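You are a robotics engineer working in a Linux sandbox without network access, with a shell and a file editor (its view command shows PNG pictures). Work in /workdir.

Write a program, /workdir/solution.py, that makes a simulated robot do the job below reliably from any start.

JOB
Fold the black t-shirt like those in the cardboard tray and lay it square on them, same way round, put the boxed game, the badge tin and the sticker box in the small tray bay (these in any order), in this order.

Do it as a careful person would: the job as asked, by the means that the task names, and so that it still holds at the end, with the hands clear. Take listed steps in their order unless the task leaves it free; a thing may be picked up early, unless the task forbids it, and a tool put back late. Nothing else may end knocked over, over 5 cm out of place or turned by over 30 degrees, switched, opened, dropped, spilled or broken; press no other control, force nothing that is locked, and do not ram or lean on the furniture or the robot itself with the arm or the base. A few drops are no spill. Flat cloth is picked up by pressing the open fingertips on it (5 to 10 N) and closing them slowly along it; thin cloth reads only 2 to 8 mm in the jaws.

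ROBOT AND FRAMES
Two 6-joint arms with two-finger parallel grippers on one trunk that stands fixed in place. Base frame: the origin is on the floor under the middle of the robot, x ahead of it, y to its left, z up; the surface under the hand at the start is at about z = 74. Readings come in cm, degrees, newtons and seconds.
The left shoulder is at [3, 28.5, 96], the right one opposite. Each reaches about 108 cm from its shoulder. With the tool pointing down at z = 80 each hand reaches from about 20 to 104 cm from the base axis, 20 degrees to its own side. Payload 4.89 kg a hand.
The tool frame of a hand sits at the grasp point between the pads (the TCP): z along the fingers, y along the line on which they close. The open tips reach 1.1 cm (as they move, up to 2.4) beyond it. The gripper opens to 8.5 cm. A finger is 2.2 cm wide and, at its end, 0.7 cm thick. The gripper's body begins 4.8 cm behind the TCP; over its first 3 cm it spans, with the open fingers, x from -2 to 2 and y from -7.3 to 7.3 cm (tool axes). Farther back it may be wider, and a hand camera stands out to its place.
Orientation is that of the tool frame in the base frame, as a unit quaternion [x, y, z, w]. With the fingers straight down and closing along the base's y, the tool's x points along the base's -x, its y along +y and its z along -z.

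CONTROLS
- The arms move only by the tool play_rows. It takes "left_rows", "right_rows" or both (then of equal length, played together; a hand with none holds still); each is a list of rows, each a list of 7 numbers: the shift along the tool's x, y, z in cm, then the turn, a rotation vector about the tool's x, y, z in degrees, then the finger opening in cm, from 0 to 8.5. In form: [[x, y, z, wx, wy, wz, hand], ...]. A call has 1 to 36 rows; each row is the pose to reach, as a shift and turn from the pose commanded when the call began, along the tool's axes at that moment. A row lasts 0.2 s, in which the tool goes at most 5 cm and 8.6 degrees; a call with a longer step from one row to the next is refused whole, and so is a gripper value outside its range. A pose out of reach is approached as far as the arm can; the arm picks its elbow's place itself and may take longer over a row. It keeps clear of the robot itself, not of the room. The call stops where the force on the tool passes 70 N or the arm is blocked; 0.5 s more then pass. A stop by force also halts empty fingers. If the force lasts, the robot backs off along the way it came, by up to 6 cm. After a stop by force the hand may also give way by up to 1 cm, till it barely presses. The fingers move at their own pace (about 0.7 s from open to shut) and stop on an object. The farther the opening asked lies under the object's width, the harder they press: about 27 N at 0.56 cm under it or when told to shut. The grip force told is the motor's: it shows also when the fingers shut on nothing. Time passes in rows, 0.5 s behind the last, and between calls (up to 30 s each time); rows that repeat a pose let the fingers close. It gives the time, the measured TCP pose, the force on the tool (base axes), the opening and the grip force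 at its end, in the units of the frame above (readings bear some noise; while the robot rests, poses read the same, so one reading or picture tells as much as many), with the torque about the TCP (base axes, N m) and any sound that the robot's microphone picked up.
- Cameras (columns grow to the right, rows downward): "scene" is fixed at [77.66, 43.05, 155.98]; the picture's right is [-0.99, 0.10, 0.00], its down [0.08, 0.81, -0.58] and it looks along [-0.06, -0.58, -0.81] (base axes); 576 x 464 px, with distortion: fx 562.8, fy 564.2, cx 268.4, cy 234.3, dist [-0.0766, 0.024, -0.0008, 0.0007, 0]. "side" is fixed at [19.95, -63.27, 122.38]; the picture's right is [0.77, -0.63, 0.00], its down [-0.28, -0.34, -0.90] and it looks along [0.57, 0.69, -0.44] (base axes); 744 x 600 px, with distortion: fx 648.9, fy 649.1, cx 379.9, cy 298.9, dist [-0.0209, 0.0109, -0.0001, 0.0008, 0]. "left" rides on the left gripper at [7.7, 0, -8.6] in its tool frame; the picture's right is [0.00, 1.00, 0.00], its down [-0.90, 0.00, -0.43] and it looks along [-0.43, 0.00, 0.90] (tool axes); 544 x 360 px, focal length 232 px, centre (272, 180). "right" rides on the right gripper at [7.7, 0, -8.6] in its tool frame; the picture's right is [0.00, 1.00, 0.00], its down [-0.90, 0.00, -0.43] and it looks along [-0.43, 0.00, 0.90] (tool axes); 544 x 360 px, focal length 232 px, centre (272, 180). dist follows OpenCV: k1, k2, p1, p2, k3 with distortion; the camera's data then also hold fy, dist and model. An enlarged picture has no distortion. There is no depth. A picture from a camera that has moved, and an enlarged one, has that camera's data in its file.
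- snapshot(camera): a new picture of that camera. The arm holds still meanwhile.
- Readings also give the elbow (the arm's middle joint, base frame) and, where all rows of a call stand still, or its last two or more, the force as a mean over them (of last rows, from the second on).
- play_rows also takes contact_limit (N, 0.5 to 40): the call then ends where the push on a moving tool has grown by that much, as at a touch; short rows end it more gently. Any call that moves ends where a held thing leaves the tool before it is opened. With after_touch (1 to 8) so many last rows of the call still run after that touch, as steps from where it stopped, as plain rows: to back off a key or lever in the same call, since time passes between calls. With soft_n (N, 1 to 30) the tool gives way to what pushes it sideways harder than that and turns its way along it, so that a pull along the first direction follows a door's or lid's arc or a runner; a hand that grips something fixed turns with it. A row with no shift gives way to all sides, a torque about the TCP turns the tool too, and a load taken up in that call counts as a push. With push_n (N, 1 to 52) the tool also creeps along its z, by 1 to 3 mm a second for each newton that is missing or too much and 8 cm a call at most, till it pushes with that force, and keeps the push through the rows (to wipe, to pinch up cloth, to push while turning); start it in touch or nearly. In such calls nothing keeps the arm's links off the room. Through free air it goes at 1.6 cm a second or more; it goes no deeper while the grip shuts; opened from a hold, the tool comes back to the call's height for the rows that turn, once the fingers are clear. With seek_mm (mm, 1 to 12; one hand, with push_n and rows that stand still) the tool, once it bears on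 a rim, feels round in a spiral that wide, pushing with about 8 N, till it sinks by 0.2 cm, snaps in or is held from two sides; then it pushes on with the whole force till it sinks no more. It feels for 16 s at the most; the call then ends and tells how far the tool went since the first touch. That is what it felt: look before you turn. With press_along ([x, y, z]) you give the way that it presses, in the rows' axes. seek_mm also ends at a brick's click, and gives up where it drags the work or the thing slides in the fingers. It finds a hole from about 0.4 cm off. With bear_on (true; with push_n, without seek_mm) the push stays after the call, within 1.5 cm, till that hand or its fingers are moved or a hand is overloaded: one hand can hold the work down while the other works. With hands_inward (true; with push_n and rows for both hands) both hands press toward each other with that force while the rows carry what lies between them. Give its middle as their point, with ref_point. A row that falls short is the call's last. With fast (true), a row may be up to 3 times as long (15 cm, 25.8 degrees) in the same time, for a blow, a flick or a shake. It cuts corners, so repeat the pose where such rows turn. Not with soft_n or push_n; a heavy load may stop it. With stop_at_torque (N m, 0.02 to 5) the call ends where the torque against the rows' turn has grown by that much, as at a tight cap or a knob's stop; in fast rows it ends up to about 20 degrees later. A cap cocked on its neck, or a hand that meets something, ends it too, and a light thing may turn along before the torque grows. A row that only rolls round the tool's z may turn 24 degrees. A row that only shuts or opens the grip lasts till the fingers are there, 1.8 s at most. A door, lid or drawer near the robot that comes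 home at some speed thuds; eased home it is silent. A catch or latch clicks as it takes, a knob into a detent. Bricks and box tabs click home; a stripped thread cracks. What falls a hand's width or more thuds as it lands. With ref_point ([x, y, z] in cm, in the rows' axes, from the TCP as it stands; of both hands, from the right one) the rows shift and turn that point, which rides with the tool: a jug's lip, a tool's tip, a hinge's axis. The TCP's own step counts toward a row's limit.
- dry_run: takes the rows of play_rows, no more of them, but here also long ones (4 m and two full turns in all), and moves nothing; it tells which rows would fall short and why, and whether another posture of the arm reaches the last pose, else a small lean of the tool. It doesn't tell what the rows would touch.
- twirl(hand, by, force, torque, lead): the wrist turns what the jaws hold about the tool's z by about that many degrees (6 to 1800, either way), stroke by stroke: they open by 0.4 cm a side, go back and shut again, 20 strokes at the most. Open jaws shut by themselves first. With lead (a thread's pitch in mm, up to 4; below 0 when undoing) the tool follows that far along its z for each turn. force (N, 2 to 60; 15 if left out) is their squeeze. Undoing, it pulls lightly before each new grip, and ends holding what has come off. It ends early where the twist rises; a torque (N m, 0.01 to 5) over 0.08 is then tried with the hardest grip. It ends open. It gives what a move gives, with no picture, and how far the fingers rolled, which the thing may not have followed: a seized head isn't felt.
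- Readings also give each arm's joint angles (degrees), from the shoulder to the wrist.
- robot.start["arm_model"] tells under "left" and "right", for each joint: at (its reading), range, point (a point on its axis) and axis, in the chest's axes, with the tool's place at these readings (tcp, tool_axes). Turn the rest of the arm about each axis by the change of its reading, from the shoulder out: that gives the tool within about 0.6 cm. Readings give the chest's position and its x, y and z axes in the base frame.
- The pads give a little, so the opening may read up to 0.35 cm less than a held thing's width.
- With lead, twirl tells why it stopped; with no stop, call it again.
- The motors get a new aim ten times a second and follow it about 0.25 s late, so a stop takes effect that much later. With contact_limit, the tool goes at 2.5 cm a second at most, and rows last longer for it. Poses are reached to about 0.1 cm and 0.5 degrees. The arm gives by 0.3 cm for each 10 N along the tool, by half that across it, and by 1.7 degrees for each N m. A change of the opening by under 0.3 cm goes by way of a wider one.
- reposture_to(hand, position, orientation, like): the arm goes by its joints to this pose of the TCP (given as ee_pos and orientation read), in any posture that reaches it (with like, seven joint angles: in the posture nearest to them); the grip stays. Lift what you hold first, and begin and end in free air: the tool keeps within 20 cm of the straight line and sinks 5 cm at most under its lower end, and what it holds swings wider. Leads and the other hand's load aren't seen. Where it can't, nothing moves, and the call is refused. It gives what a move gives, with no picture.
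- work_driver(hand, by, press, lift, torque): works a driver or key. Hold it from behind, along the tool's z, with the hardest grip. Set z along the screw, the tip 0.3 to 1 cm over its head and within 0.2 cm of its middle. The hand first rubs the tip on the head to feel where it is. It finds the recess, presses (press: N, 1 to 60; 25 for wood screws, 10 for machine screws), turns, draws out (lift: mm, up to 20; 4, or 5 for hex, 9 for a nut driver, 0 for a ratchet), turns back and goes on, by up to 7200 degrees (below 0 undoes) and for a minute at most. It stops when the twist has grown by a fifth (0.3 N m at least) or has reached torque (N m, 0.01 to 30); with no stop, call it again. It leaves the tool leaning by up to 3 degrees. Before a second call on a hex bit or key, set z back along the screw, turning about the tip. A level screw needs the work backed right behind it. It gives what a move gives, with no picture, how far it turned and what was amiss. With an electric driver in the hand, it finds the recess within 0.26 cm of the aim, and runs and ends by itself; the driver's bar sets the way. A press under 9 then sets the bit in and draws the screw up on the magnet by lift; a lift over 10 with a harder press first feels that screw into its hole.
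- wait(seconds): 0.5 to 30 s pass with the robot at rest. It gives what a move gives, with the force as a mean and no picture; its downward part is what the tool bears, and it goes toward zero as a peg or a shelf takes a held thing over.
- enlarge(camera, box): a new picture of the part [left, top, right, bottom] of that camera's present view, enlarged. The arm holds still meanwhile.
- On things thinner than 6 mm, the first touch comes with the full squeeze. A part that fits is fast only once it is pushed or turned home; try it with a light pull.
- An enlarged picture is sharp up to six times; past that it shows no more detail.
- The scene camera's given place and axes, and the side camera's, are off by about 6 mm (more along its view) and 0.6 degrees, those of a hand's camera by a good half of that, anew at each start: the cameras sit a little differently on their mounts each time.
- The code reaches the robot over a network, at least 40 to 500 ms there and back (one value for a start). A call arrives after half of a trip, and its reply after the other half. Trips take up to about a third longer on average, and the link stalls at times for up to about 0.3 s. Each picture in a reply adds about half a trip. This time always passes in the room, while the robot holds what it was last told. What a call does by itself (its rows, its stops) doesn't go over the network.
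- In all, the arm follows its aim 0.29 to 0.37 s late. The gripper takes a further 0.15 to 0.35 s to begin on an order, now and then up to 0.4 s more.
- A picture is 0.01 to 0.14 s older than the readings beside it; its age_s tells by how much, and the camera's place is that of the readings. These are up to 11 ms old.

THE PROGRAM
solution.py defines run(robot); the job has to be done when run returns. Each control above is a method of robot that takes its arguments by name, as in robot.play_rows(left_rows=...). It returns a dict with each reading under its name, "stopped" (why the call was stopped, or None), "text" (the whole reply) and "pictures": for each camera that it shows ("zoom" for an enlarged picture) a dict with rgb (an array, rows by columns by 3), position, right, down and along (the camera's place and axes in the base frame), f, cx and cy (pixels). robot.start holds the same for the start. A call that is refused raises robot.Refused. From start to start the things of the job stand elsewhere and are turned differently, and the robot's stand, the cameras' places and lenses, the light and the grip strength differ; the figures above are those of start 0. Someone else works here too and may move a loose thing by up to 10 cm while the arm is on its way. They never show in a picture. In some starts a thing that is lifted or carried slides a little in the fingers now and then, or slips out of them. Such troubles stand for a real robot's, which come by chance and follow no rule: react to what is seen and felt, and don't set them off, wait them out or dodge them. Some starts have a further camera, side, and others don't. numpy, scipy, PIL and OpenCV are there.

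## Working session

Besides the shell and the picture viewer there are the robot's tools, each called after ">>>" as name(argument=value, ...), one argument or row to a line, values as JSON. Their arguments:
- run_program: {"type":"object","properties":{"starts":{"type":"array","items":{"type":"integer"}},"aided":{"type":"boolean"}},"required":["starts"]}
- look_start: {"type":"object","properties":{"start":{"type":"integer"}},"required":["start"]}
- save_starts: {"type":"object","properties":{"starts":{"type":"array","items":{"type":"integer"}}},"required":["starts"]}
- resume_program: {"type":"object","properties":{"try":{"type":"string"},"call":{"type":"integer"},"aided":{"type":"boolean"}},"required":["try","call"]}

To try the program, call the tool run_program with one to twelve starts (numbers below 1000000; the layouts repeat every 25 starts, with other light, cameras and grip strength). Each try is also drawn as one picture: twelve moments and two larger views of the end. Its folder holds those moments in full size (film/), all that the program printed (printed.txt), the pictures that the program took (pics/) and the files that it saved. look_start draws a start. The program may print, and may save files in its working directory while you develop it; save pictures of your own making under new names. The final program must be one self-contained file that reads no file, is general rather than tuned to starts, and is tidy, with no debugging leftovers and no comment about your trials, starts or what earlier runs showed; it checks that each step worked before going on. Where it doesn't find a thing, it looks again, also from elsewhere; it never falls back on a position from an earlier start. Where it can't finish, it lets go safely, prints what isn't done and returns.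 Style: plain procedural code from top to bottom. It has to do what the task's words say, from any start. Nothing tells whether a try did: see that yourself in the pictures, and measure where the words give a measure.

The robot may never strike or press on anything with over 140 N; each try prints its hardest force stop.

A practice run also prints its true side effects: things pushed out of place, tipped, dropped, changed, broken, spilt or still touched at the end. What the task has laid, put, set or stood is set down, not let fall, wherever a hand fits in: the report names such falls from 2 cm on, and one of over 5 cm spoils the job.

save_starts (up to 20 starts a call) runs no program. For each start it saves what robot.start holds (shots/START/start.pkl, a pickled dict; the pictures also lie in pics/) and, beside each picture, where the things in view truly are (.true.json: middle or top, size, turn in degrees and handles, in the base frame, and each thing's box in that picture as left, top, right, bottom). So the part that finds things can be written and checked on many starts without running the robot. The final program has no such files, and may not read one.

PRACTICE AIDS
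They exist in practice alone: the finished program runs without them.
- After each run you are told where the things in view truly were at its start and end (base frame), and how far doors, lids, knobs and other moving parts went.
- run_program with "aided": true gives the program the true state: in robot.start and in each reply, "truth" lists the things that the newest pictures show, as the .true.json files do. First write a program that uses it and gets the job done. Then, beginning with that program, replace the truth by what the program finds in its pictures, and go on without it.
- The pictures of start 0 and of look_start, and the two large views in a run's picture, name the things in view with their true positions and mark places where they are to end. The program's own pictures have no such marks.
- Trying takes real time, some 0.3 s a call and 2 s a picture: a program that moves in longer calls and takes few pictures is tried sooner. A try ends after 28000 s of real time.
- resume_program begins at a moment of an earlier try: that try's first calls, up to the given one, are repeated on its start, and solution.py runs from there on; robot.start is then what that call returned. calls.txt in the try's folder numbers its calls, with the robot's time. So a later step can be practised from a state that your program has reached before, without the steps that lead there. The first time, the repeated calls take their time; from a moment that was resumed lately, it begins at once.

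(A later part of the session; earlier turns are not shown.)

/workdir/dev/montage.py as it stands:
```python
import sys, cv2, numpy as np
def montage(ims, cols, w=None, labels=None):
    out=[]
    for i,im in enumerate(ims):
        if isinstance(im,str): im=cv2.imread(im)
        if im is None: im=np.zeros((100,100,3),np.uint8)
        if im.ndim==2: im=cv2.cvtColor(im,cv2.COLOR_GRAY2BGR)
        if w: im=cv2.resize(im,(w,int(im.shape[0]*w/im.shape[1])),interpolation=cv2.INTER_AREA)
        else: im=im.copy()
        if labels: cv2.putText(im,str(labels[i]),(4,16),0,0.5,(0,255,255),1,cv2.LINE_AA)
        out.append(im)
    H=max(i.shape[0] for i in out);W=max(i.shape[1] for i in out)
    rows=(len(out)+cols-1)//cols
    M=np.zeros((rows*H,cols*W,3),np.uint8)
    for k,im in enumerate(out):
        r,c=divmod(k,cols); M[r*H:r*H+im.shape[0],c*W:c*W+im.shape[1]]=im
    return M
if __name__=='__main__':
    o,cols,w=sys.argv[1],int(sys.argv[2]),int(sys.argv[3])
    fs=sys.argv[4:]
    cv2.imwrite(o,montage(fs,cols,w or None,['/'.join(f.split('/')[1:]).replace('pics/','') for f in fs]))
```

```bash
cd /workdir && sed -n 420,560p dev/act.py; cat dev/show.py dev/t2.py dev/mock.py dev/kin.py
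```

```text
    dbg_save('room', np.dstack([edges, tall, np.clip(maps[2] + 1.5, 0, 2) / 2])[150:360, 250:560] * 255.0)  #DBG
    return -depth_map(edges), -depth_map(tall)


def grip_height(size):
    return max(1.0, size[2] - 2.8)


def gripping_tool(yaw, lean):
    return tool(yaw, lean, yaw)


def plan_transfer(name, things, rooms, failed):
    """The best way to take a thing to a free part of the bay: (hand, yaw, lean, width, slot, yaw there)."""
    pose, size, _ = things[name]
    taken = [place[:2] for other, (place, extent, _) in things.items() if other != name and in_bay(other, place, extent)]
    slots = placed([(BAY_MIDDLE, across) for across in (7.5, -7.5, 0)[:3 if taken else 2]], state["tray"])
    if name == "badge tin":
        ways = [(yaw, size[0]) for yaw in range(0, 360, 20)]
    else:
        ways = [(pose[2] + 90 * k, size[1 - k % 2]) for k in range(4) if size[1 - k % 2] < 6]
    plans = []
    for hand, (yaw, width), lean in itertools.product(HANDS, ways, (0, 10, -10, 20, -20, -32)):
        grip = np.append(pose[:2], yaw)
        fingers = placed([(x, y * (width / 2 + 1.7)) for x in (-1, 1) for y in (-1, 1)], grip)
        body = placed([(x, y) for x in (-1.5, 1.5) for y in (-7, -4.5, 4.5, 7)] + [(-9, -2), (-9, 2)], grip)
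        cost = np.sum(np.maximum(0, 1.5 - sample(rooms[0], fingers)) ** 2) * (size[2] < 6) \
            + np.sum(np.maximum(0, 2.5 - sample(rooms[1], body)) ** 2) * (0.5 if size[2] < 6 else 0.05) \
            + 0.1 * abs(lean) + 0.5 * width + 6 * sum(abs(wrap(yaw - bad, 180)) < 30 for bad in failed) \
            + strain(hand, tip_pose(at(pose, size[2] + 5), gripping_tool(yaw, lean), width))
        for slot, there in itertools.product(slots, state["tray"][2] + np.array([90, -90])):
            blocked = sum(50 * max(0, 6.3 - np.linalg.norm(slot - place))
                          + 3 * (np.linalg.norm(slot - 7.7 * towards(there) - place) < 5) for place in taken)
            blocked += 30 * (sample(rooms[1], [slot - 8.5 * towards(there)])[0] < 3)
            plans.append((cost + blocked + 0.02 * np.linalg.norm(slot - pose[:2])
                          + strain(hand, tip_pose(at(slot, 12), gripping_tool(there, lean), width)),
                          (hand, yaw, lean, width, slot, there)))
    log('plan', name, min(plans, key=lambda plan: plan[0]))  #DBG
    return min(plans, key=lambda plan: plan[0])[1]


def strain(hand, waypoint):
    """A cost that rises steeply as a waypoint nears the ends of the arm's reach and of its wrist's travel."""
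    stretch, roll = arm_at(hand, *waypoint[:2])
    return 3 * max(0, stretch - 79) ** 2 + 0.005 * abs(roll) + max(0, abs(roll) - 155) ** 2


def set_down(robot, hand, lowest):
    """Lowers what the hand holds till it stands, the fingertips going no lower than this, and lets go of it."""
    move(robot, {hand: [here(hand, (0, 0, min(0, TABLE + lowest - tips_of(hand)[2])))]}, 0.3, contact_limit=2.5)
    height = tips_of(hand)[2] - TABLE
    let_go(robot, {hand: (0, 0)}, min(8.5, width_of(hand) + 1.8))
    return height


def put_in_bay(robot, name, things, failed):
    """One go at taking a thing to the bay; it gives up early if the thing is not where it was seen."""
    pose, size, _ = things[name]
    rooms = room_round(name, things)
    hand, yaw, lean, width, slot, there = plan_transfer(name, things, rooms, failed)
    hover = tip_pose(at(pose, max(10, size[2] + 4)), gripping_tool(yaw, lean), 8.5)
    go_to(robot, {other: hover if other == hand else parked(other) for other in HANDS})
    found = find_thing(name, wide_view(robot, hand), pose[:2], 14)
    if not found or np.linalg.norm(found[0][:2] - pose[:2]) > 2.5:
        failed.append(yaw)
        return False
    spot, height, opening = found[0][:2], grip_height(size), min(8.5, width + 2.2)
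    turn = gripping_tool(yaw + wrap(found[0][2] - pose[2], 180) * (name != "badge tin"), lean)
    above = at(spot, height) - turn.apply([0, 0, size[2] - height + 1])
    touched = move(robot, {hand: [tip_pose(above, turn, opening)] * 2}, 3.0) \
        or move(robot, {hand: [(*tip_pose(at(spot, height), turn, width)[:2], opening)]}, 0.5, contact_limit=4)
    if not touched:
        move(robot, {hand: [here(hand, opening=width + 0.6), here(hand, opening=0), here(hand, opening=0)]})
    if touched or abs(width_of(hand) - width) > 0.9:
        failed.append(yaw)
        let_go(robot, {hand: (0, 0)}, opening)
        return False
    clearance = sample(rooms[1], np.linspace(spot, slot, 30))
    lift = 4.5 if clearance.min() > min(6.5, clearance[0] - 0.3, clearance[-1] - 0.3) else 9.8
    turned = gripping_tool(there, lean)
    try:
        carry(robot, {hand: [here(hand, (0, 0, lift))] * 2
                      + [(*tip_pose(at(slot, height + lift), turned, width)[:2], 0)] * 2}, 2.5)
        carry(robot, {hand: [(*tip_pose(at(slot, height + 3.2), turned, width)[:2], 0)]}, 2.5)
    except Trouble:
        if holds(hand):
            set_down(robot, hand, 0.5)
        return False
    return set_down(robot, hand, 0.6) < height + BAY_FLOOR + 1.8


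def fill_bay(robot):
    """Puts the small things in the bay one by one; gives the names of those that are not there in the end."""
    failed = {name: [] for name in SIZES}
    goes = {name: 0 for name in SIZES}
    settled = set()
    while True:
        things = look_at_things(robot)
        missing = [name for name in SIZES if name not in things or not in_bay(name, *things[name][:2])]
        waiting = [name for name in SIZES if name in things and goes[name] < 5 and (name in missing or name not in settled)]
        if not waiting:
            return missing
        name = min(waiting, key=lambda name: goes[name] // 2)
        goes[name] += 1
        settled.discard(name)
        if put_in_bay(robot, name, things, failed[name]):
            settled.add(name)


# ---------------------------------------------------------------- the job

def run(robot):
    set_up(robot)
    try:
        find_mat(robot)
        look_at_tray(robot)
        fold_shirt(robot)
        look_at_tray(robot)
        missing = fill_bay(robot)
        if missing:
            print("Not done: not in the small bay:", ", ".join(missing))
    except Trouble as trouble:
        print("Not done: the t-shirt is not on the others and the small things are not in the bay:", trouble)
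    go_to(robot, {hand: here(hand, (0, 0, max(0, TABLE + 25 - tips_of(hand)[2])), 8.5) for hand in HANDS})
import sys,glob,pickle,cv2,numpy as np
sys.path.insert(0,'/workdir/dev')
from montage import montage
o,cols,w=sys.argv[1],int(sys.argv[2]),int(sys.argv[3])
lut=(255*(np.arange(256)/255)**0.7).astype(np.uint8)
ims=[];L=[]
for pat in sys.argv[4:]:
    for f in sorted(glob.glob('/workdir/runs/'+pat)):
        if f.endswith('pkl'): im=np.ascontiguousarray(pickle.load(open(f,'rb'))['rgb'][...,::-1])
        else: im=cv2.imread(f)
        ims.append(lut[im]); L.append(f.split('runs/')[1][:-4].replace('start','s'))
cv2.imwrite('/workdir/view/'+o+'.png',montage(ims,cols,w or None,L))
# kinematic dry run of the cloth steps with synthetic masks
import sys,os,pickle; sys.path.insert(0,'/workdir/dev'); os.chdir('/workdir')
from mock import Mock
exec(open('/workdir/solution.py').read())
os.makedirs('/tmp/m',exist_ok=True); os.chdir('/tmp/m'); open('log.txt','w')
dbg_snap=lambda *a,**k:None; stack_in=lambda *a:rectangle(stack,23,19)
for off,col,st in [((-5,5),(21,-34),(37,6,0)),((-5,5),(21,-40),(38,9,0)),((-5,-5),(22,-43),(38,-6,0)),((0,-5),(26,-45),(44,-2,3)),((5,15),(33,-25),(53,20,4)),((0,10),(27,-29),(45,6,12))]:
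  for up in (0,1):
    r=Mock(0); r.verbose=False; set_up(r); off=np.array(off); state['mat']=np.array([off+(26,-68),off+(82,-11.4)]); stack=np.array(st,float); state['tray']=stack+(6,0,0)
    view=lambda *a:None; find_stack=lambda *a:stack; collar_place=lambda room:np.array(col,float); room=np.full(MAP_SHAPE,20.)
    axis=np.array([*col,0.]); strip=rectangle(axis+(22.3,0,0),42,18); shirt_in=lambda *a:rectangle(axis+(33,0,0),22,19)
    look_at_shirt(r); spread_out(r,{'left':off+(43,-22.),'right':off+(54,-41.)},room); look_at_shirt(r)
    c=[off*(0.4,1)+(34,-25.),off*(0.4,1)+(62.4,-23.)] if not up else [off*(0.4,1)+(66,-21.),off*(0.4,1)+(37.6,-22.)]
    lay_by_hem(r,dict(zip(HANDS,c)),room,up); look_at_shirt(r)
    if not up:
        flat=rectangle(axis+(22,0,0),43,40)
        for sd in (1,-1): fold_over(r,flat,axis,sd,10); look_at_shirt(r)
        lay_on_stack(r,fold_in_half(r,strip,axis,43.3))
    print(off,col,up,r.r['t'])
    for nm,w,d in r.hist:
        if w[0]<4.5 or any(v[0]<17.5 or v[1]>80 or v[2]>168 for v in d.values()): print('   ',nm,w,{h[0]:np.round(v).astype(int).tolist() for h,v in d.items()})
import pickle, numpy as np
from scipy.spatial.transform import Rotation as Rot
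import kin
class Refused(Exception): pass
class Mock:
    Refused=Refused
    def __init__(s, start=0):
        s.start=pickle.load(open(f'/workdir/shots/{start}/start.pkl','rb')); s.r=dict(s.start); s.span=44; s.verbose=True
    def play_rows(s, left_rows=None, right_rows=None, fast=False, contact_limit=None, **k):
        rows={'left':left_rows,'right':right_rows}; n=len(left_rows or right_rows); assert n<=36
        P0={h:(np.array(s.r[h+'_ee_pos']),Rot.from_quat(s.r[h+'_orientation'])) for h in rows}; P=dict(P0)
        worst=(99,); st={h:[] for h in rows}; r=dict(s.r); r['stopped']=None
        for i in range(n):
            for h in rows:
                if rows[h]:
                    w=rows[h][i]; q=(P0[h][0]+P0[h][1].apply(w[:3]),P0[h][1]*Rot.from_rotvec(w[3:6],degrees=True))
                    d=np.linalg.norm(q[0]-P[h][0]); a=np.degrees((P[h][1].inv()*q[1]).magnitude())
                    assert d<=5*(3 if fast else 1) and a<=8.6*(3 if fast else 1),(d,a)
                    P[h]=q; r[h+'_width']=max(w[6],0.35)
                st[h].append(kin.arm_at(h,*P[h]))
            c=kin.clear(P['left'],P['right'])
            if c[0]<worst[0]: worst=c+(i,)
            if contact_limit and left_rows and right_rows and np.linalg.norm(P['left'][0]-P['right'][0])>s.span: r['stopped']='force'; break
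        for h in rows: r[h+'_ee_pos']=P[h][0].tolist(); r[h+'_orientation']=P[h][1].as_quat().tolist(); r[h+'_finger_force']=20
        r['t']=round(r['t']+0.2*n+0.8,1); s.r=r
        import sys
        f=sys._getframe(2); nm=f.f_code.co_name+'<'+f.f_back.f_code.co_name
        if s.verbose: print(f"{nm:26s} t={r['t']:5.1f} n={n:2d}",worst,*[f"{h[0]}: st {min(x[0] for x in st[h]):.0f}..{max(x[0] for x in st[h]):.1f} roll {max(abs(x[1]) for x in st[h]):.0f}" for h in rows])
        s.hist=getattr(s,'hist',[])+[(nm,worst,{h:(min(x[0] for x in st[h]),max(x[0] for x in st[h]),max(abs(x[1]) for x in st[h])) for h in rows})]
        return r
    def enlarge(s,**k): return {'pictures':{'zoom':None}}
    def snapshot(s,camera): return {'pictures':s.start['pictures']}
import pickle, numpy as np
exec(open('/workdir/dev/core.py').read()); exec(open('/workdir/dev/dbg.py').read())
exec(open('/workdir/dev/see.py').read())
class R: start=pickle.load(open('/workdir/shots/0/start.pkl','rb'))
set_up(R)
def links(hand, place, turn):
    side = 1 if hand == "left" else -1
    B=state['base'][hand]
    along, across = turn.apply([0, 0, 1]), turn.apply([1, 0, 0])
    wrist = place - 24.2 * along - B
    out = towards(heading(wrist) + side * np.degrees(np.arcsin(min(1.0, 13.4 / np.linalg.norm(wrist[:2])))))
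    n = np.append(left_of(out), 0.0); o=np.append(out,0)
    link = unit(np.cross(along, n)); j = wrist - 10.0 * link
    r,z=j@o,j[2]; d=min(np.hypot(r,z),81.6)
    a=np.arctan2(z,r)+np.arccos((42.5**2+d*d-39.2**2)/(2*42.5*d))
    e=42.5*(np.cos(a)*o+np.sin(a)*np.array([0,0,1.]))
    i=-side*n
    w1=r*o+[0,0,z]+0.7*i
    y=turn.apply([0,1,0])
    L={'sh':(0*i,13.8*i,6.5),'up':(13.8*i,13.8*i+e,5.5),'el':(13.8*i+e,e,6),'fo':(e+.7*i,w1,4.2),'w1':(w1,j,4.2),'w2':(j,wrist,4.2),'w3':(wrist,place-B-8*along,4.2),
       'fi':(place-B-8*along,place-B+1*along,1.5),'kn':(place-B-6*along-5*y,place-B-6*along+5*y,2),'cam':(place-B-9*along,place-B-9.5*along+8*across,2.5)}
    return {k:(a+B,b+B,r) for k,(a,b,r) in L.items()}
def clear(l,r):
    A,Bb=links('left',*l[:2]),links('right',*r[:2]); best=(99,)
    t=np.linspace(0,1,15)[:,None]
    for ka,(a0,a1,ra) in A.items():
        for kb,(b0,b1,rb) in Bb.items():
            d=np.linalg.norm((a0+t*(a1-a0))[:,None]-(b0+t*(b1-b0))[None],axis=2).min()-ra-rb
            if d<best[0]: best=(round(float(d),1),ka,kb)
    return best
if __name__=='__main__':
    print(arm_at('left',np.array([48.01,-0.07,92.16]),tool(0,25,180)), 'j7=24.9', np.sqrt(42.5**2+39.2**2+2*42.5*39.2*np.cos(np.radians(84.3))))
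    print(arm_at('right',np.array([56.78,-38.58,112.07]),tool(0,25,180)), 'j7=-8.6', np.sqrt(42.5**2+39.2**2+2*42.5*39.2*np.cos(np.radians(72.8))))
    for y in (0,90,150,-170): print(y, arm_at('right',np.array([56.78,-38.58,112.07]),tool(y)), np.degrees(lean_and_yaw('right',np.array([56.78,-38.58,112.07]),tool(y,20,30))))
    for xl,xr,y,z,lean in [(28,72,-20,45,0),(28,72,-35,20,20),(28,72,-52,3,20),(28,72,-52,3,45),(33,70,-52,3,45),(33,70,-56,3,45),(36,70,-56,3,45),(36,70,-56,3,60),(33,70,-45,3,45)]:
        l=tip_pose(at((xl,y),z),tool(0,lean,-90),0); r=tip_pose(at((xr,y),z),tool(150),0)
        print(xl,xr,y,z,lean,np.round(arm_at('left',*l[:2])),np.round(arm_at('right',*r[:2])),clear(l,r))
    print('regrasp')
    for pl,pr,yl,yr in [((36,-22),(66,-22),0,150),((66,-22),(36,-22),-180,0),((66,-30),(36,-22),-180,0),((36,-30),(66,-22),0,150)]:
      for z in (0,25,48):
        l=tip_pose(at(pl,z),reaching_tool('left',at(pl,z),yl),0); r=tip_pose(at(pr,z),reaching_tool('right',at(pr,z),yr),0)
        print(pl,pr,z,np.round(arm_at('left',*l[:2])),np.round(arm_at('right',*r[:2])),clear(l,r), np.round(np.degrees(np.arccos(-l[1].apply([0,0,1])[2]))))
    print('lay')
    for x,z,yc in [(22,48,-45),(22,48,-35),(30,38,-45),(45,22,-45),(67,1,-45),(72,1,-45)]:
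        pl,pr=(x,yc+15),(x,yc-15)
        l=tip_pose(at(pl,z),reaching_tool('left',at(pl,z),-90),0); r=tip_pose(at(pr,z),reaching_tool('right',at(pr,z),90),0)
        print(pl,pr,z,np.round(arm_at('left',*l[:2])),np.round(arm_at('right',*r[:2])),clear(l,r), np.round(np.degrees(np.arccos(-l[1].apply([0,0,1])[2]))))
```

```bash
cd /workdir && for s in 8 4 16 7 12 14 15 23 18 0; do echo "=== $s"; grep -n -B4 "TROUBLE" runs/008_start$s/log.txt | cut -c1-420; done
```

```text
=== 8
103-[let_go] t=191.0 real=1006 n=5 l:[28.6, -26.7, 8.1] e0.3 F[0.0, 1.0, 1.1] w4.02 g0.0 r:[28.6, -40.5, 8.2] e0.3 F[0.1, -0.8, -0.1] w4.0 g0.0 
104-[go_to] t=194.2 real=1009 n=10 l:[44.7, 32.3, 36.0] e0.3 F[-0.7, 0.0, 0.2] w8.5 g0.0 r:[42.2, -34.0, 61.8] e0.5 F[0.2, 0.1, -0.5] w8.54 g0.0 
105-PIC 12 look_with
106-   TRUE [[62.9, -28.8, 76.6], [63.5, -35.1, 76.3], [35.7, -34.1, 75.1], [35.8, -33.2, 76.7]] [25.3, -34.9, 74.2] 0.48 78.3
107:TROUBLE the shoulders could not be picked up
=== 4
104-[let_go] t=196.3 real=1044 n=5 l:[39.7, -21.5, 7.7] e0.4 F[-0.7, 1.3, -0.6] w4.04 g0.1 r:[40.6, -34.8, 8.1] e0.2 F[0.2, 0.1, 0.3] w4.01 g0.1 
105-[go_to] t=199.4 real=1049 n=10 l:[54.9, 41.7, 36.3] e0.7 F[-0.1, 0.5, 0.2] w8.47 g0.1 r:[52.3, -24.2, 61.9] e0.1 F[0.2, -0.3, 1.1] w8.54 g0.1 
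106-PIC 12 look_with
107-   TRUE [[73.8, -18.2, 75.4], [74.6, -32.5, 75.8], [43.7, -27.8, 75.2], [47.1, -25.7, 75.1]] [37.6, -29.1, 74.2] 0.48 78.6
108:TROUBLE the shoulders could not be picked up
=== 16
82-[let_go] t=138.1 real=773 n=5 l:[34.8, -24.2, 7.7] e0.4 F[0.1, 0.0, 0.6] w4.0 g0.0 r:[34.8, -37.9, 8.6] e0.1 F[0.0, 0.9, 0.7] w4.03 g0.1 
83-[go_to] t=140.9 real=775 n=10 l:[49.6, 32.4, 36.3] e0.4 F[-0.1, 0.5, -0.8] w8.52 g0.0 r:[47.9, -33.4, 61.7] e0.4 F[-0.4, 0.3, 0.4] w8.51 g0.1 
84-PIC 10 look_with
85-   TRUE [[73.5, -26.6, 75.8], [71.4, -39.5, 75.5], [38.5, -31.2, 75.2], [42.0, -30.9, 75.3]] [31.5, -31.1, 74.2] 0.53 78.0
86:TROUBLE the shoulders could not be picked up
=== 7
92-[let_go] t=151.6 real=839 n=5 l:[33.2, -37.1, 7.8] e0.3 F[1.1, -0.4, 0.4] w4.01 g0.2 r:[33.3, -50.9, 8.0] e0.4 F[0.6, 0.2, -0.2] w4.02 g0.0 
93-[go_to] t=154.3 real=842 n=10 l:[49.2, 21.8, 36.1] e0.3 F[-0.6, -0.4, -0.6] w8.52 g0.0 r:[47.5, -44.4, 62.0] e0.4 F[-0.6, 0.2, -0.3] w8.52 g0.1 
94-PIC 11 look_with
95-   TRUE [[71.2, -35.3, 75.2], [68.7, -50.8, 76.8], [40.9, -46.5, 75.3], [39.4, -47.1, 77.0]] [29.9, -44.0, 74.6] 0.47 78.2
96:TROUBLE the shoulders could not be picked up
=== 12
102-[let_go] t=169.2 real=921 n=5 l:[38.6, -17.0, 7.9] e0.2 F[-0.2, 1.0, 0.8] w3.99 g0.0 r:[38.7, -31.1, 8.1] e0.3 F[-0.4, 0.2, -0.1] w4.02 g0.1 
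103-[go_to] t=172.0 real=923 n=10 l:[54.5, 42.1, 36.3] e0.6 F[-0.4, -0.7, 0.4] w8.51 g0.0 r:[52.4, -24.2, 62.0] e0.4 F[0.2, 0.0, 0.8] w8.54 g0.1 
104-PIC 12 look_with
105-   TRUE [[75.6, -18.8, 75.9], [75.3, -28.0, 75.9], [42.5, -28.1, 75.6], [43.4, -19.0, 77.1]] [35.9, -24.3, 75.0] 0.52 77.7
106:TROUBLE the shoulders could not be picked up
=== 14
77-[pinch] t=130.4 real=804 n=10 l:[30.4, -32.5, 0.8] e0.2 F[-3.2, 1.2, 7.5] w0.37 g6.0 r:[30.0, -47.3, 0.8] e0.2 F[-2.5, -2.4, 6.9] w0.08 g20.0 
78-[pinch] t=133.5 real=832 n=4 l:[30.5, -32.6, 0.8] e0.2 F[-0.6, -0.9, 2.8] w0.37 g7.1 
79-VAR 4 1.8
80-[carry] t=137.4 real=870 n=19 l:[61.6, -33.5, 9.9] e10.7 F[-1.3, 0.8, 2.0] w0.33 g5.8 r:[61.1, -48.6, 9.6] e10.4 F[-0.4, 1.4, 0.4] w0.02 g15.6 stopped in row 17 (right hand): the held thing left the tool; the commanded pose is now the measured one
81:TROUBLE it slipped out of the fingers
=== 15
85-[pinch] t=140.6 real=800 n=3 l:[26.0, -34.9, 1.0] e0.3 F[0.5, -0.4, 1.4] w4.06 g0.2 r:[25.6, -51.7, 1.3] e0.4 F[-0.8, 0.9, 0.7] w4.01 g0.2 
86-[pinch] t=143.8 real=827 n=10 l:[27.0, -36.3, 0.8] e0.3 F[-1.7, 2.1, 6.9] w0.23 g31.2 r:[26.7, -50.1, 0.9] e0.3 F[-1.7, -3.2, 6.4] w0.16 g30.1 
87-VAR 4 1.8
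88-[carry] t=148.5 real=901 n=19 l:[63.1, -36.4, 3.1] e1.8 F[-0.7, -0.2, 1.2] w0.19 g30.0 r:[63.0, -49.9, 3.1] e1.8 F[0.0, -0.1, 1.1] w0.0 g25.3 stopped in row 19 (right hand): the held thing left the tool; the commanded pose is now the measured one
89:TROUBLE it slipped out of the fingers
=== 23
=== 18
28-[pinch] t=46.8 real=335 n=10 l:[32.1, -21.8, 0.2] e0.4 F[-0.6, -2.2, 5.5] w0.82 g4.1 r:[60.3, -16.9, 0.2] e0.8 F[-2.4, -3.1, 7.6] w0.24 g30.3 
29-[pinch] t=48.8 real=354 n=4 l:[32.0, -21.8, 0.3] e0.2 F[0.5, -1.9, 2.5] w0.82 g3.4 
30-VAR 0 0.25
31-[carry] t=50.2 real=365 n=24 l:[32.2, -19.4, 4.9] e43.4 F[-0.9, 0.5, -0.2] w0.0 g8.5 r:[58.7, -21.4, 4.6] e58.7 F[0.1, 0.8, 2.2] w0.24 g30.0 stopped in row 5 (left hand): the held thing left the tool; the commanded pose is now the measured one
32:TROUBLE it slipped out of the fingers
=== 0
49-hem ([63.2, -34.3, 216.7], 1.2) ([67.4, -36.0, 201.2], 1.08) ([46.8, -29.3, -59.2], 1.4)
50-spread {'left': array([ 32.74937391, -53.20666549]), 'right': array([ 73.00062609, -52.04333451])} [53.2, -20.5] 181.66
51-[go_to] t=100.8 real=657 n=11 l:[37.7, -29.7, 19.7] e24.8 F[-0.6, 0.2, 0.9] w4.07 g0.1 r:[65.8, -48.4, 27.2] e15.4 F[0.9, -0.2, 0.6] w3.96 g0.0 left hand out of reach, approached as far as the arm can: row 9 (row 9: the arm would meet the other arm; short by 8.1 cm and 3.0 degrees) | right hand out of reach, approached as far as the arm can: row 9 (row 9: the arm would meet the other arm; short by 4.3 cm and 11.0 
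52-[pinch] t=101.6 real=658 n=11 l:[37.7, -29.7, 19.7] e30.6 F[0.1, 1.0, 0.1] w4.07 g0.0 r:[65.8, -48.5, 27.1] e27.3 F[-0.1, 0.7, -0.1] w3.96 g0.1 left hand out of reach, approached as far as the arm can: row 1 (row 1: the arm would meet the other arm; short by 2.0 cm and 1.0 degrees) | right hand out of reach, approached as far as the arm can: row 1 (row 1: the arm would meet the other arm; short by 1.4 cm and 2.0 d
53:TROUBLE the hands did not get down to the cloth
```

```bash
cd /workdir && for s in 8 4 16 7 12 23; do echo "=== $s"; sed -n '/^half/,$p' runs/008_start$s/log.txt | sed -n '1,/TROUBLE/p' | grep -E "^half|pinch\]|carry|packet|spots|stack|^end" | grep -v "n=3 " | cut -c1-260 | sed 's/real=[0-9]* //' | head -14; done
```

```text
=== 8
half [23.42, -33.8, 178.78] 4.3 {'left': 7.0, 'right': -7.0}
[pinch] t=154.3 n=10 l:[27.4, -27.2, 0.9] e0.2 F[-3.0, 2.3, 8.2] w0.0 g27.2 r:[27.6, -40.8, 0.9] e0.1 F[-2.2, -1.9, 8.5] w0.0 g27.0 
half [23.84, -34.0, 183.25] 4.72 {'left': 7.0, 'right': -7.0}
[pinch] t=171.3 n=10 l:[27.6, -27.0, 0.7] e0.2 F[-3.0, 1.6, 5.8] w0.0 g26.5 r:[27.7, -40.6, 0.8] e0.1 F[-3.6, -2.9, 10.3] w0.0 g26.9 
half [24.52, -33.35, 181.72] 5.4 {'left': 7.0, 'right': -7.0}
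[pinch] t=187.9 n=10 l:[28.5, -26.8, 0.7] e0.5 F[-2.9, 2.2, 6.9] w0.0 g27.4 r:[28.3, -40.6, 0.6] e0.4 F[-4.5, -3.9, 8.7] w0.03 g24.7 
=== 4
half [34.06, -28.31, 179.89] 4.29 {'left': 7.0, 'right': -8.4}
[pinch] t=154.8 n=10 l:[38.0, -21.3, 0.6] e0.3 F[-3.0, 1.8, 7.1] w0.05 g0.0 r:[38.5, -36.5, 0.6] e0.1 F[-1.0, -1.1, 3.4] w0.0 g16.9 
[pinch] t=158.2 n=4 l:[38.1, -21.3, 0.7] e0.2 F[-0.5, 1.4, 4.0] w0.01 g18.6 
half [34.92, -28.57, 174.61] 5.15 {'left': 7.0, 'right': -7.200000000000001}
[pinch] t=174.7 n=10 l:[38.9, -21.2, 0.4] e0.3 F[-3.9, 3.9, 7.4] w0.0 g18.8 r:[38.8, -35.2, 0.6] e0.2 F[-1.0, -3.2, 6.2] w0.04 g18.0 
half [35.95, -28.09, 180.86] 6.18 {'left': 7.0, 'right': -7.0}
[pinch] t=193.3 n=10 l:[39.8, -21.5, 0.4] e0.5 F[-3.2, 3.8, 6.9] w0.0 g18.7 r:[40.5, -34.7, 0.6] e0.3 F[-2.4, -3.4, 7.8] w0.01 g18.1 
=== 16
half [29.72, -31.12, 176.98] 4.21 {'left': 7.300000000000001, 'right': -7.700000000000001}
[pinch] t=102.7 n=10 l:[33.6, -23.7, 0.6] e0.1 F[-3.0, 2.2, 7.8] w0.0 g24.5 r:[33.4, -38.7, 0.8] e0.1 F[-2.2, -2.5, 6.5] w0.17 g30.6 
half [30.07, -31.14, 172.52] 4.55 {'left': 7.0, 'right': -7.4}
[pinch] t=116.3 n=10 l:[34.4, -24.2, 0.6] e0.5 F[-1.4, 1.2, 5.4] w0.03 g24.6 r:[34.2, -38.5, 0.8] e0.1 F[-2.0, -1.1, 5.2] w0.28 g11.3 
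[pinch] t=119.4 n=4 r:[34.1, -38.5, 0.9] e0.1 F[0.9, 0.2, 0.8] w0.25 g30.8 
half [30.58, -31.4, 169.81] 5.07 {'left': 7.0, 'right': -7.0}
[pinch] t=132.9 n=10 l:[34.7, -24.3, 0.4] e0.5 F[-3.1, 3.2, 5.9] w0.0 g23.4 r:[34.6, -37.9, 0.8] e0.1 F[-2.6, -2.4, 8.3] w0.28 g12.5 
[pinch] t=135.3 n=4 r:[34.7, -37.8, 0.9] e0.2 F[-1.1, -0.8, 2.3] w0.23 g31.1 
=== 7
half [28.44, -44.12, 178.28] 4.2 {'left': 7.0, 'right': -7.4}
[pinch] t=120.8 n=10 l:[32.4, -37.1, 0.7] e0.3 F[-2.7, 2.7, 8.0] w0.29 g35.6 r:[32.7, -51.2, 0.8] e0.1 F[-1.2, -1.6, 4.1] w0.0 g28.4 
half [28.7, -44.27, 181.11] 4.47 {'left': 7.0, 'right': -7.0}
[pinch] t=135.2 n=10 l:[32.7, -37.0, 0.6] e0.4 F[-2.2, 1.7, 6.5] w0.12 g35.3 r:[32.9, -50.6, 0.7] e0.2 F[-2.2, -2.7, 6.8] w0.0 g29.3 
half [29.08, -43.6, 179.1] 4.85 {'left': 7.0, 'right': -7.0}
[pinch] t=148.8 n=10 l:[33.1, -37.1, 0.4] e0.6 F[-2.8, 3.6, 6.5] w0.02 g27.0 r:[33.3, -50.9, 0.7] e0.1 F[-3.4, -1.8, 6.2] w0.0 g27.1 
=== 12
half [33.78, -24.04, 178.56] 4.27 {'left': 7.0, 'right': -7.9}
[pinch] t=137.3 n=10 l:[37.6, -17.3, 0.7] e0.2 F[-4.0, 2.5, 9.1] w0.0 g23.7 r:[38.0, -31.9, 0.8] e0.1 F[-2.8, -2.6, 6.9] w0.17 g31.6 
half [34.01, -24.45, 178.54] 4.49 {'left': 7.0, 'right': -7.4}
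[pinch] t=148.0 n=2 l:[37.3, -15.7, 1.1] e0.4 F[-0.1, -0.3, -0.1] w3.98 g0.1 r:[37.1, -32.7, 1.0] e0.2 F[-0.3, 0.1, 0.4] w3.99 g0.0 
[pinch] t=151.2 n=10 l:[38.3, -17.1, 0.5] e0.5 F[-3.8, 2.9, 7.7] w0.0 g23.4 r:[38.2, -31.1, 0.7] e0.2 F[-2.2, -3.4, 8.9] w0.23 g31.8 
half [34.42, -24.11, 179.21] 4.9 {'left': 7.0, 'right': -7.0}
[pinch] t=162.6 n=2 l:[37.4, -15.7, 1.0] e0.2 F[0.5, -0.2, -0.4] w3.97 g0.0 r:[37.5, -32.5, 1.0] e0.2 F[0.0, -0.2, -0.2] w4.05 g0.0 
[pinch] t=165.8 n=10 l:[38.6, -17.0, 0.4] e0.4 F[-2.7, 3.0, 5.3] w0.0 g24.8 r:[38.7, -31.0, 0.7] e0.2 F[-2.1, -1.5, 4.9] w0.0 g25.3 
=== 23
half [29.67, -46.37, 178.14] 4.28 {'left': 7.1, 'right': -7.300000000000001}
[pinch] t=117.8 n=2 l:[32.7, -38.2, 1.1] e0.2 F[0.1, -0.3, 0.3] w4.03 g0.1 r:[32.3, -55.1, 1.1] e0.1 F[-0.2, -0.2, 1.7] w3.99 g0.0 
[pinch] t=121.1 n=10 l:[33.7, -39.7, 0.7] e0.5 F[-3.1, 1.8, 7.9] w0.28 g31.2 r:[33.6, -53.7, 0.8] e0.1 F[-1.8, -1.9, 7.3] w0.28 g12.4 
[pinch] t=123.8 n=4 r:[33.6, -53.7, 0.9] e0.2 F[-0.6, -1.5, 2.1] w0.37 g3.2 
[carry] t=128.7 n=19 l:[70.7, -40.5, 1.6] e0.1 F[-2.5, -0.3, 3.8] w0.2 g31.7 r:[70.0, -55.0, 1.5] e0.2 F[-0.2, -0.3, 0.5] w0.31 g3.2 
stack [43.18, -2.68, 2.76] 21.2 17.35 352.31 79.88 TRUE [43.5, -2.6, 77.5] -86.0
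packet [62.9, -47.67, -3.16] 20.22 20.12 409.62
spots {'left': array([7.50365683, 8.4303553 ]), 'right': array([ 7.78182853, -7.75554246])}
[pinch] t=149.0 n=10 l:[71.3, -39.7, 1.1] e0.2 F[0.7, 1.9, 7.2] w0.44 g5.5 r:[70.4, -55.7, 0.6] e0.2 F[1.8, -2.3, 5.9] w0.33 g30.6 
[pinch] t=151.7 n=4 l:[71.2, -39.8, 1.1] e0.2 F[2.5, 0.5, 5.1] w0.44 g6.2 
[carry] t=158.3 n=28 l:[31.5, 5.3, 26.5] e0.2 F[0.1, 0.2, 0.3] w0.44 g6.3 r:[32.7, -10.8, 26.9] e0.2 F[0.2, 0.6, -0.6] w0.33 g30.8 
[carry] t=162.9 n=14 l:[50.4, 6.2, 6.0] e0.3 F[-0.4, 1.1, 0.8] w0.44 g6.3 r:[51.3, -10.0, 5.9] e0.1 F[-0.7, -0.7, 0.2] w0.33 g31.7 
end [43.18, -2.68, 2.76] [41.08, -3.96, 12.96] 26.14 19.95
```

```bash
cd /workdir && for s in 8 4 16 7 12 23 14 15; do echo -n "$s: "; grep -B6 -m1 "^half" runs/008_start$s/log.txt | grep PIC | tail -1; done; ls runs/008_start16
```

```text
8: PIC 9 look_with
4: PIC 9 look_with
16: PIC 7 look_with
7: PIC 8 look_with
12: PIC 9 look_with
23: PIC 7 look_with
14: PIC 8 look_with
15: PIC 9 look_with
calls.txt
d01_find_mat.pkl
d02_look_with.pkl
d03_look_with.pkl
d04_look_with.pkl
d05_look_with.pkl
d06_look_with.pkl
d07_look_with.pkl
d08_look_with.pkl
d09_look_with.pkl
d10_look_with.pkl
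d11_look_with.pkl
d12_look_with.pkl
d13_room.png
d14_put_in_bay.pkl
d15_look_with.pkl
d16_room.png
d17_put_in_bay.pkl
d18_look_with.pkl
d19_room.png
d20_put_in_bay.pkl
d21_look_with.pkl
film
film.png
log.txt
pics
printed.txt
solution.py
```

```bash
cd /workdir && python3 dev/show.py strips 3 620 '008_start8/d09*pkl' '008_start4/d09*pkl' '008_start16/d07*pkl' '008_start7/d08*pkl' '008_start12/d09*pkl' '008_start23/d07*pkl' '008_start14/d08*pkl' '008_start15/d09*pkl' '008_start16/d10*pkl'; ls runs/008_start23 runs/008_start15 runs/008_start23/film
```

```text
runs/008_start15:
calls.txt
d01_find_mat.pkl
d02_look_with.pkl
d03_look_with.pkl
d04_look_with.pkl
d05_look_with.pkl
d06_look_with.pkl
d07_look_with.pkl
d08_look_with.pkl
d09_look_with.pkl
d10_look_with.pkl
d11_look_with.pkl
d12_room.png
d13_put_in_bay.pkl
d14_look_with.pkl
d15_room.png
d16_put_in_bay.pkl
d17_look_with.pkl
d18_room.png
d19_put_in_bay.pkl
d20_look_with.pkl
film
film.png
log.txt
pics
printed.txt
solution.py

runs/008_start23:
calls.txt
d01_find_mat.pkl
d02_look_with.pkl
d03_look_with.pkl
d04_look_with.pkl
d05_look_with.pkl
d06_look_with.pkl
d07_look_with.pkl
d08_look_with.pkl
d09_look_with.pkl
d10_hang_scene.png
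d11_hang_side.png
d12_look_with.pkl
d13_look_with.pkl
d14_look_with.pkl
d15_look_with.pkl
d16_look_with.pkl
film
film.png
log.txt
pics
printed.txt
solution.py

runs/008_start23/film:
00_0s.png
01_13s.png
02_38s.png
03_50s.png
04_68s.png
05_81s.png
06_102s.png
07_115s.png
08_131s.png
09_149s.png
10_168s.png
11_177s.png
```

View /workdir/view/strips.png

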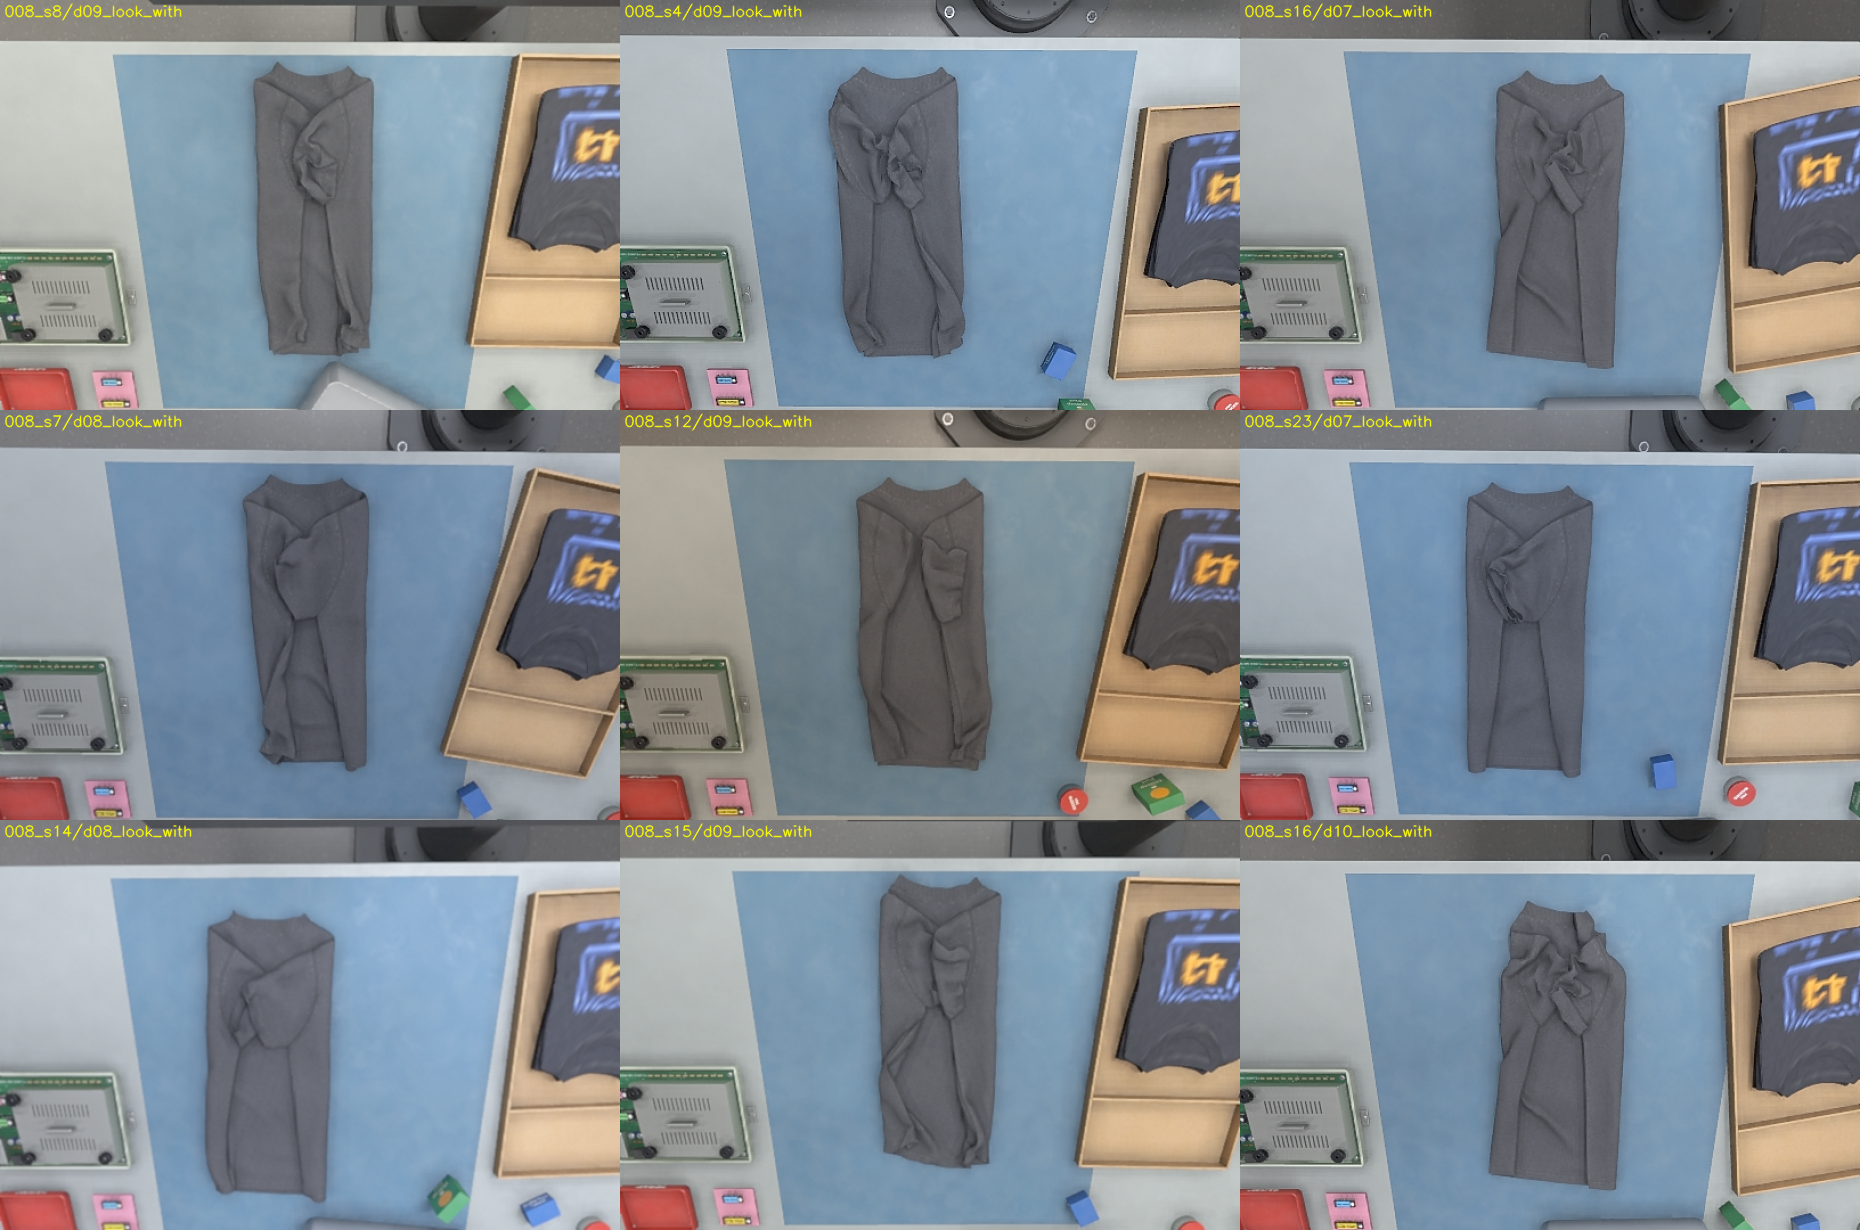

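```bash
cd /workdir && python3 dev/show.py s23 3 640 '008_start23/d09*pkl' '008_start23/d10*png' '008_start23/d11*png' '008_start23/d12*pkl' '008_start23/film/08*' '008_start23/film/09*'
```

```text
(no output)
```

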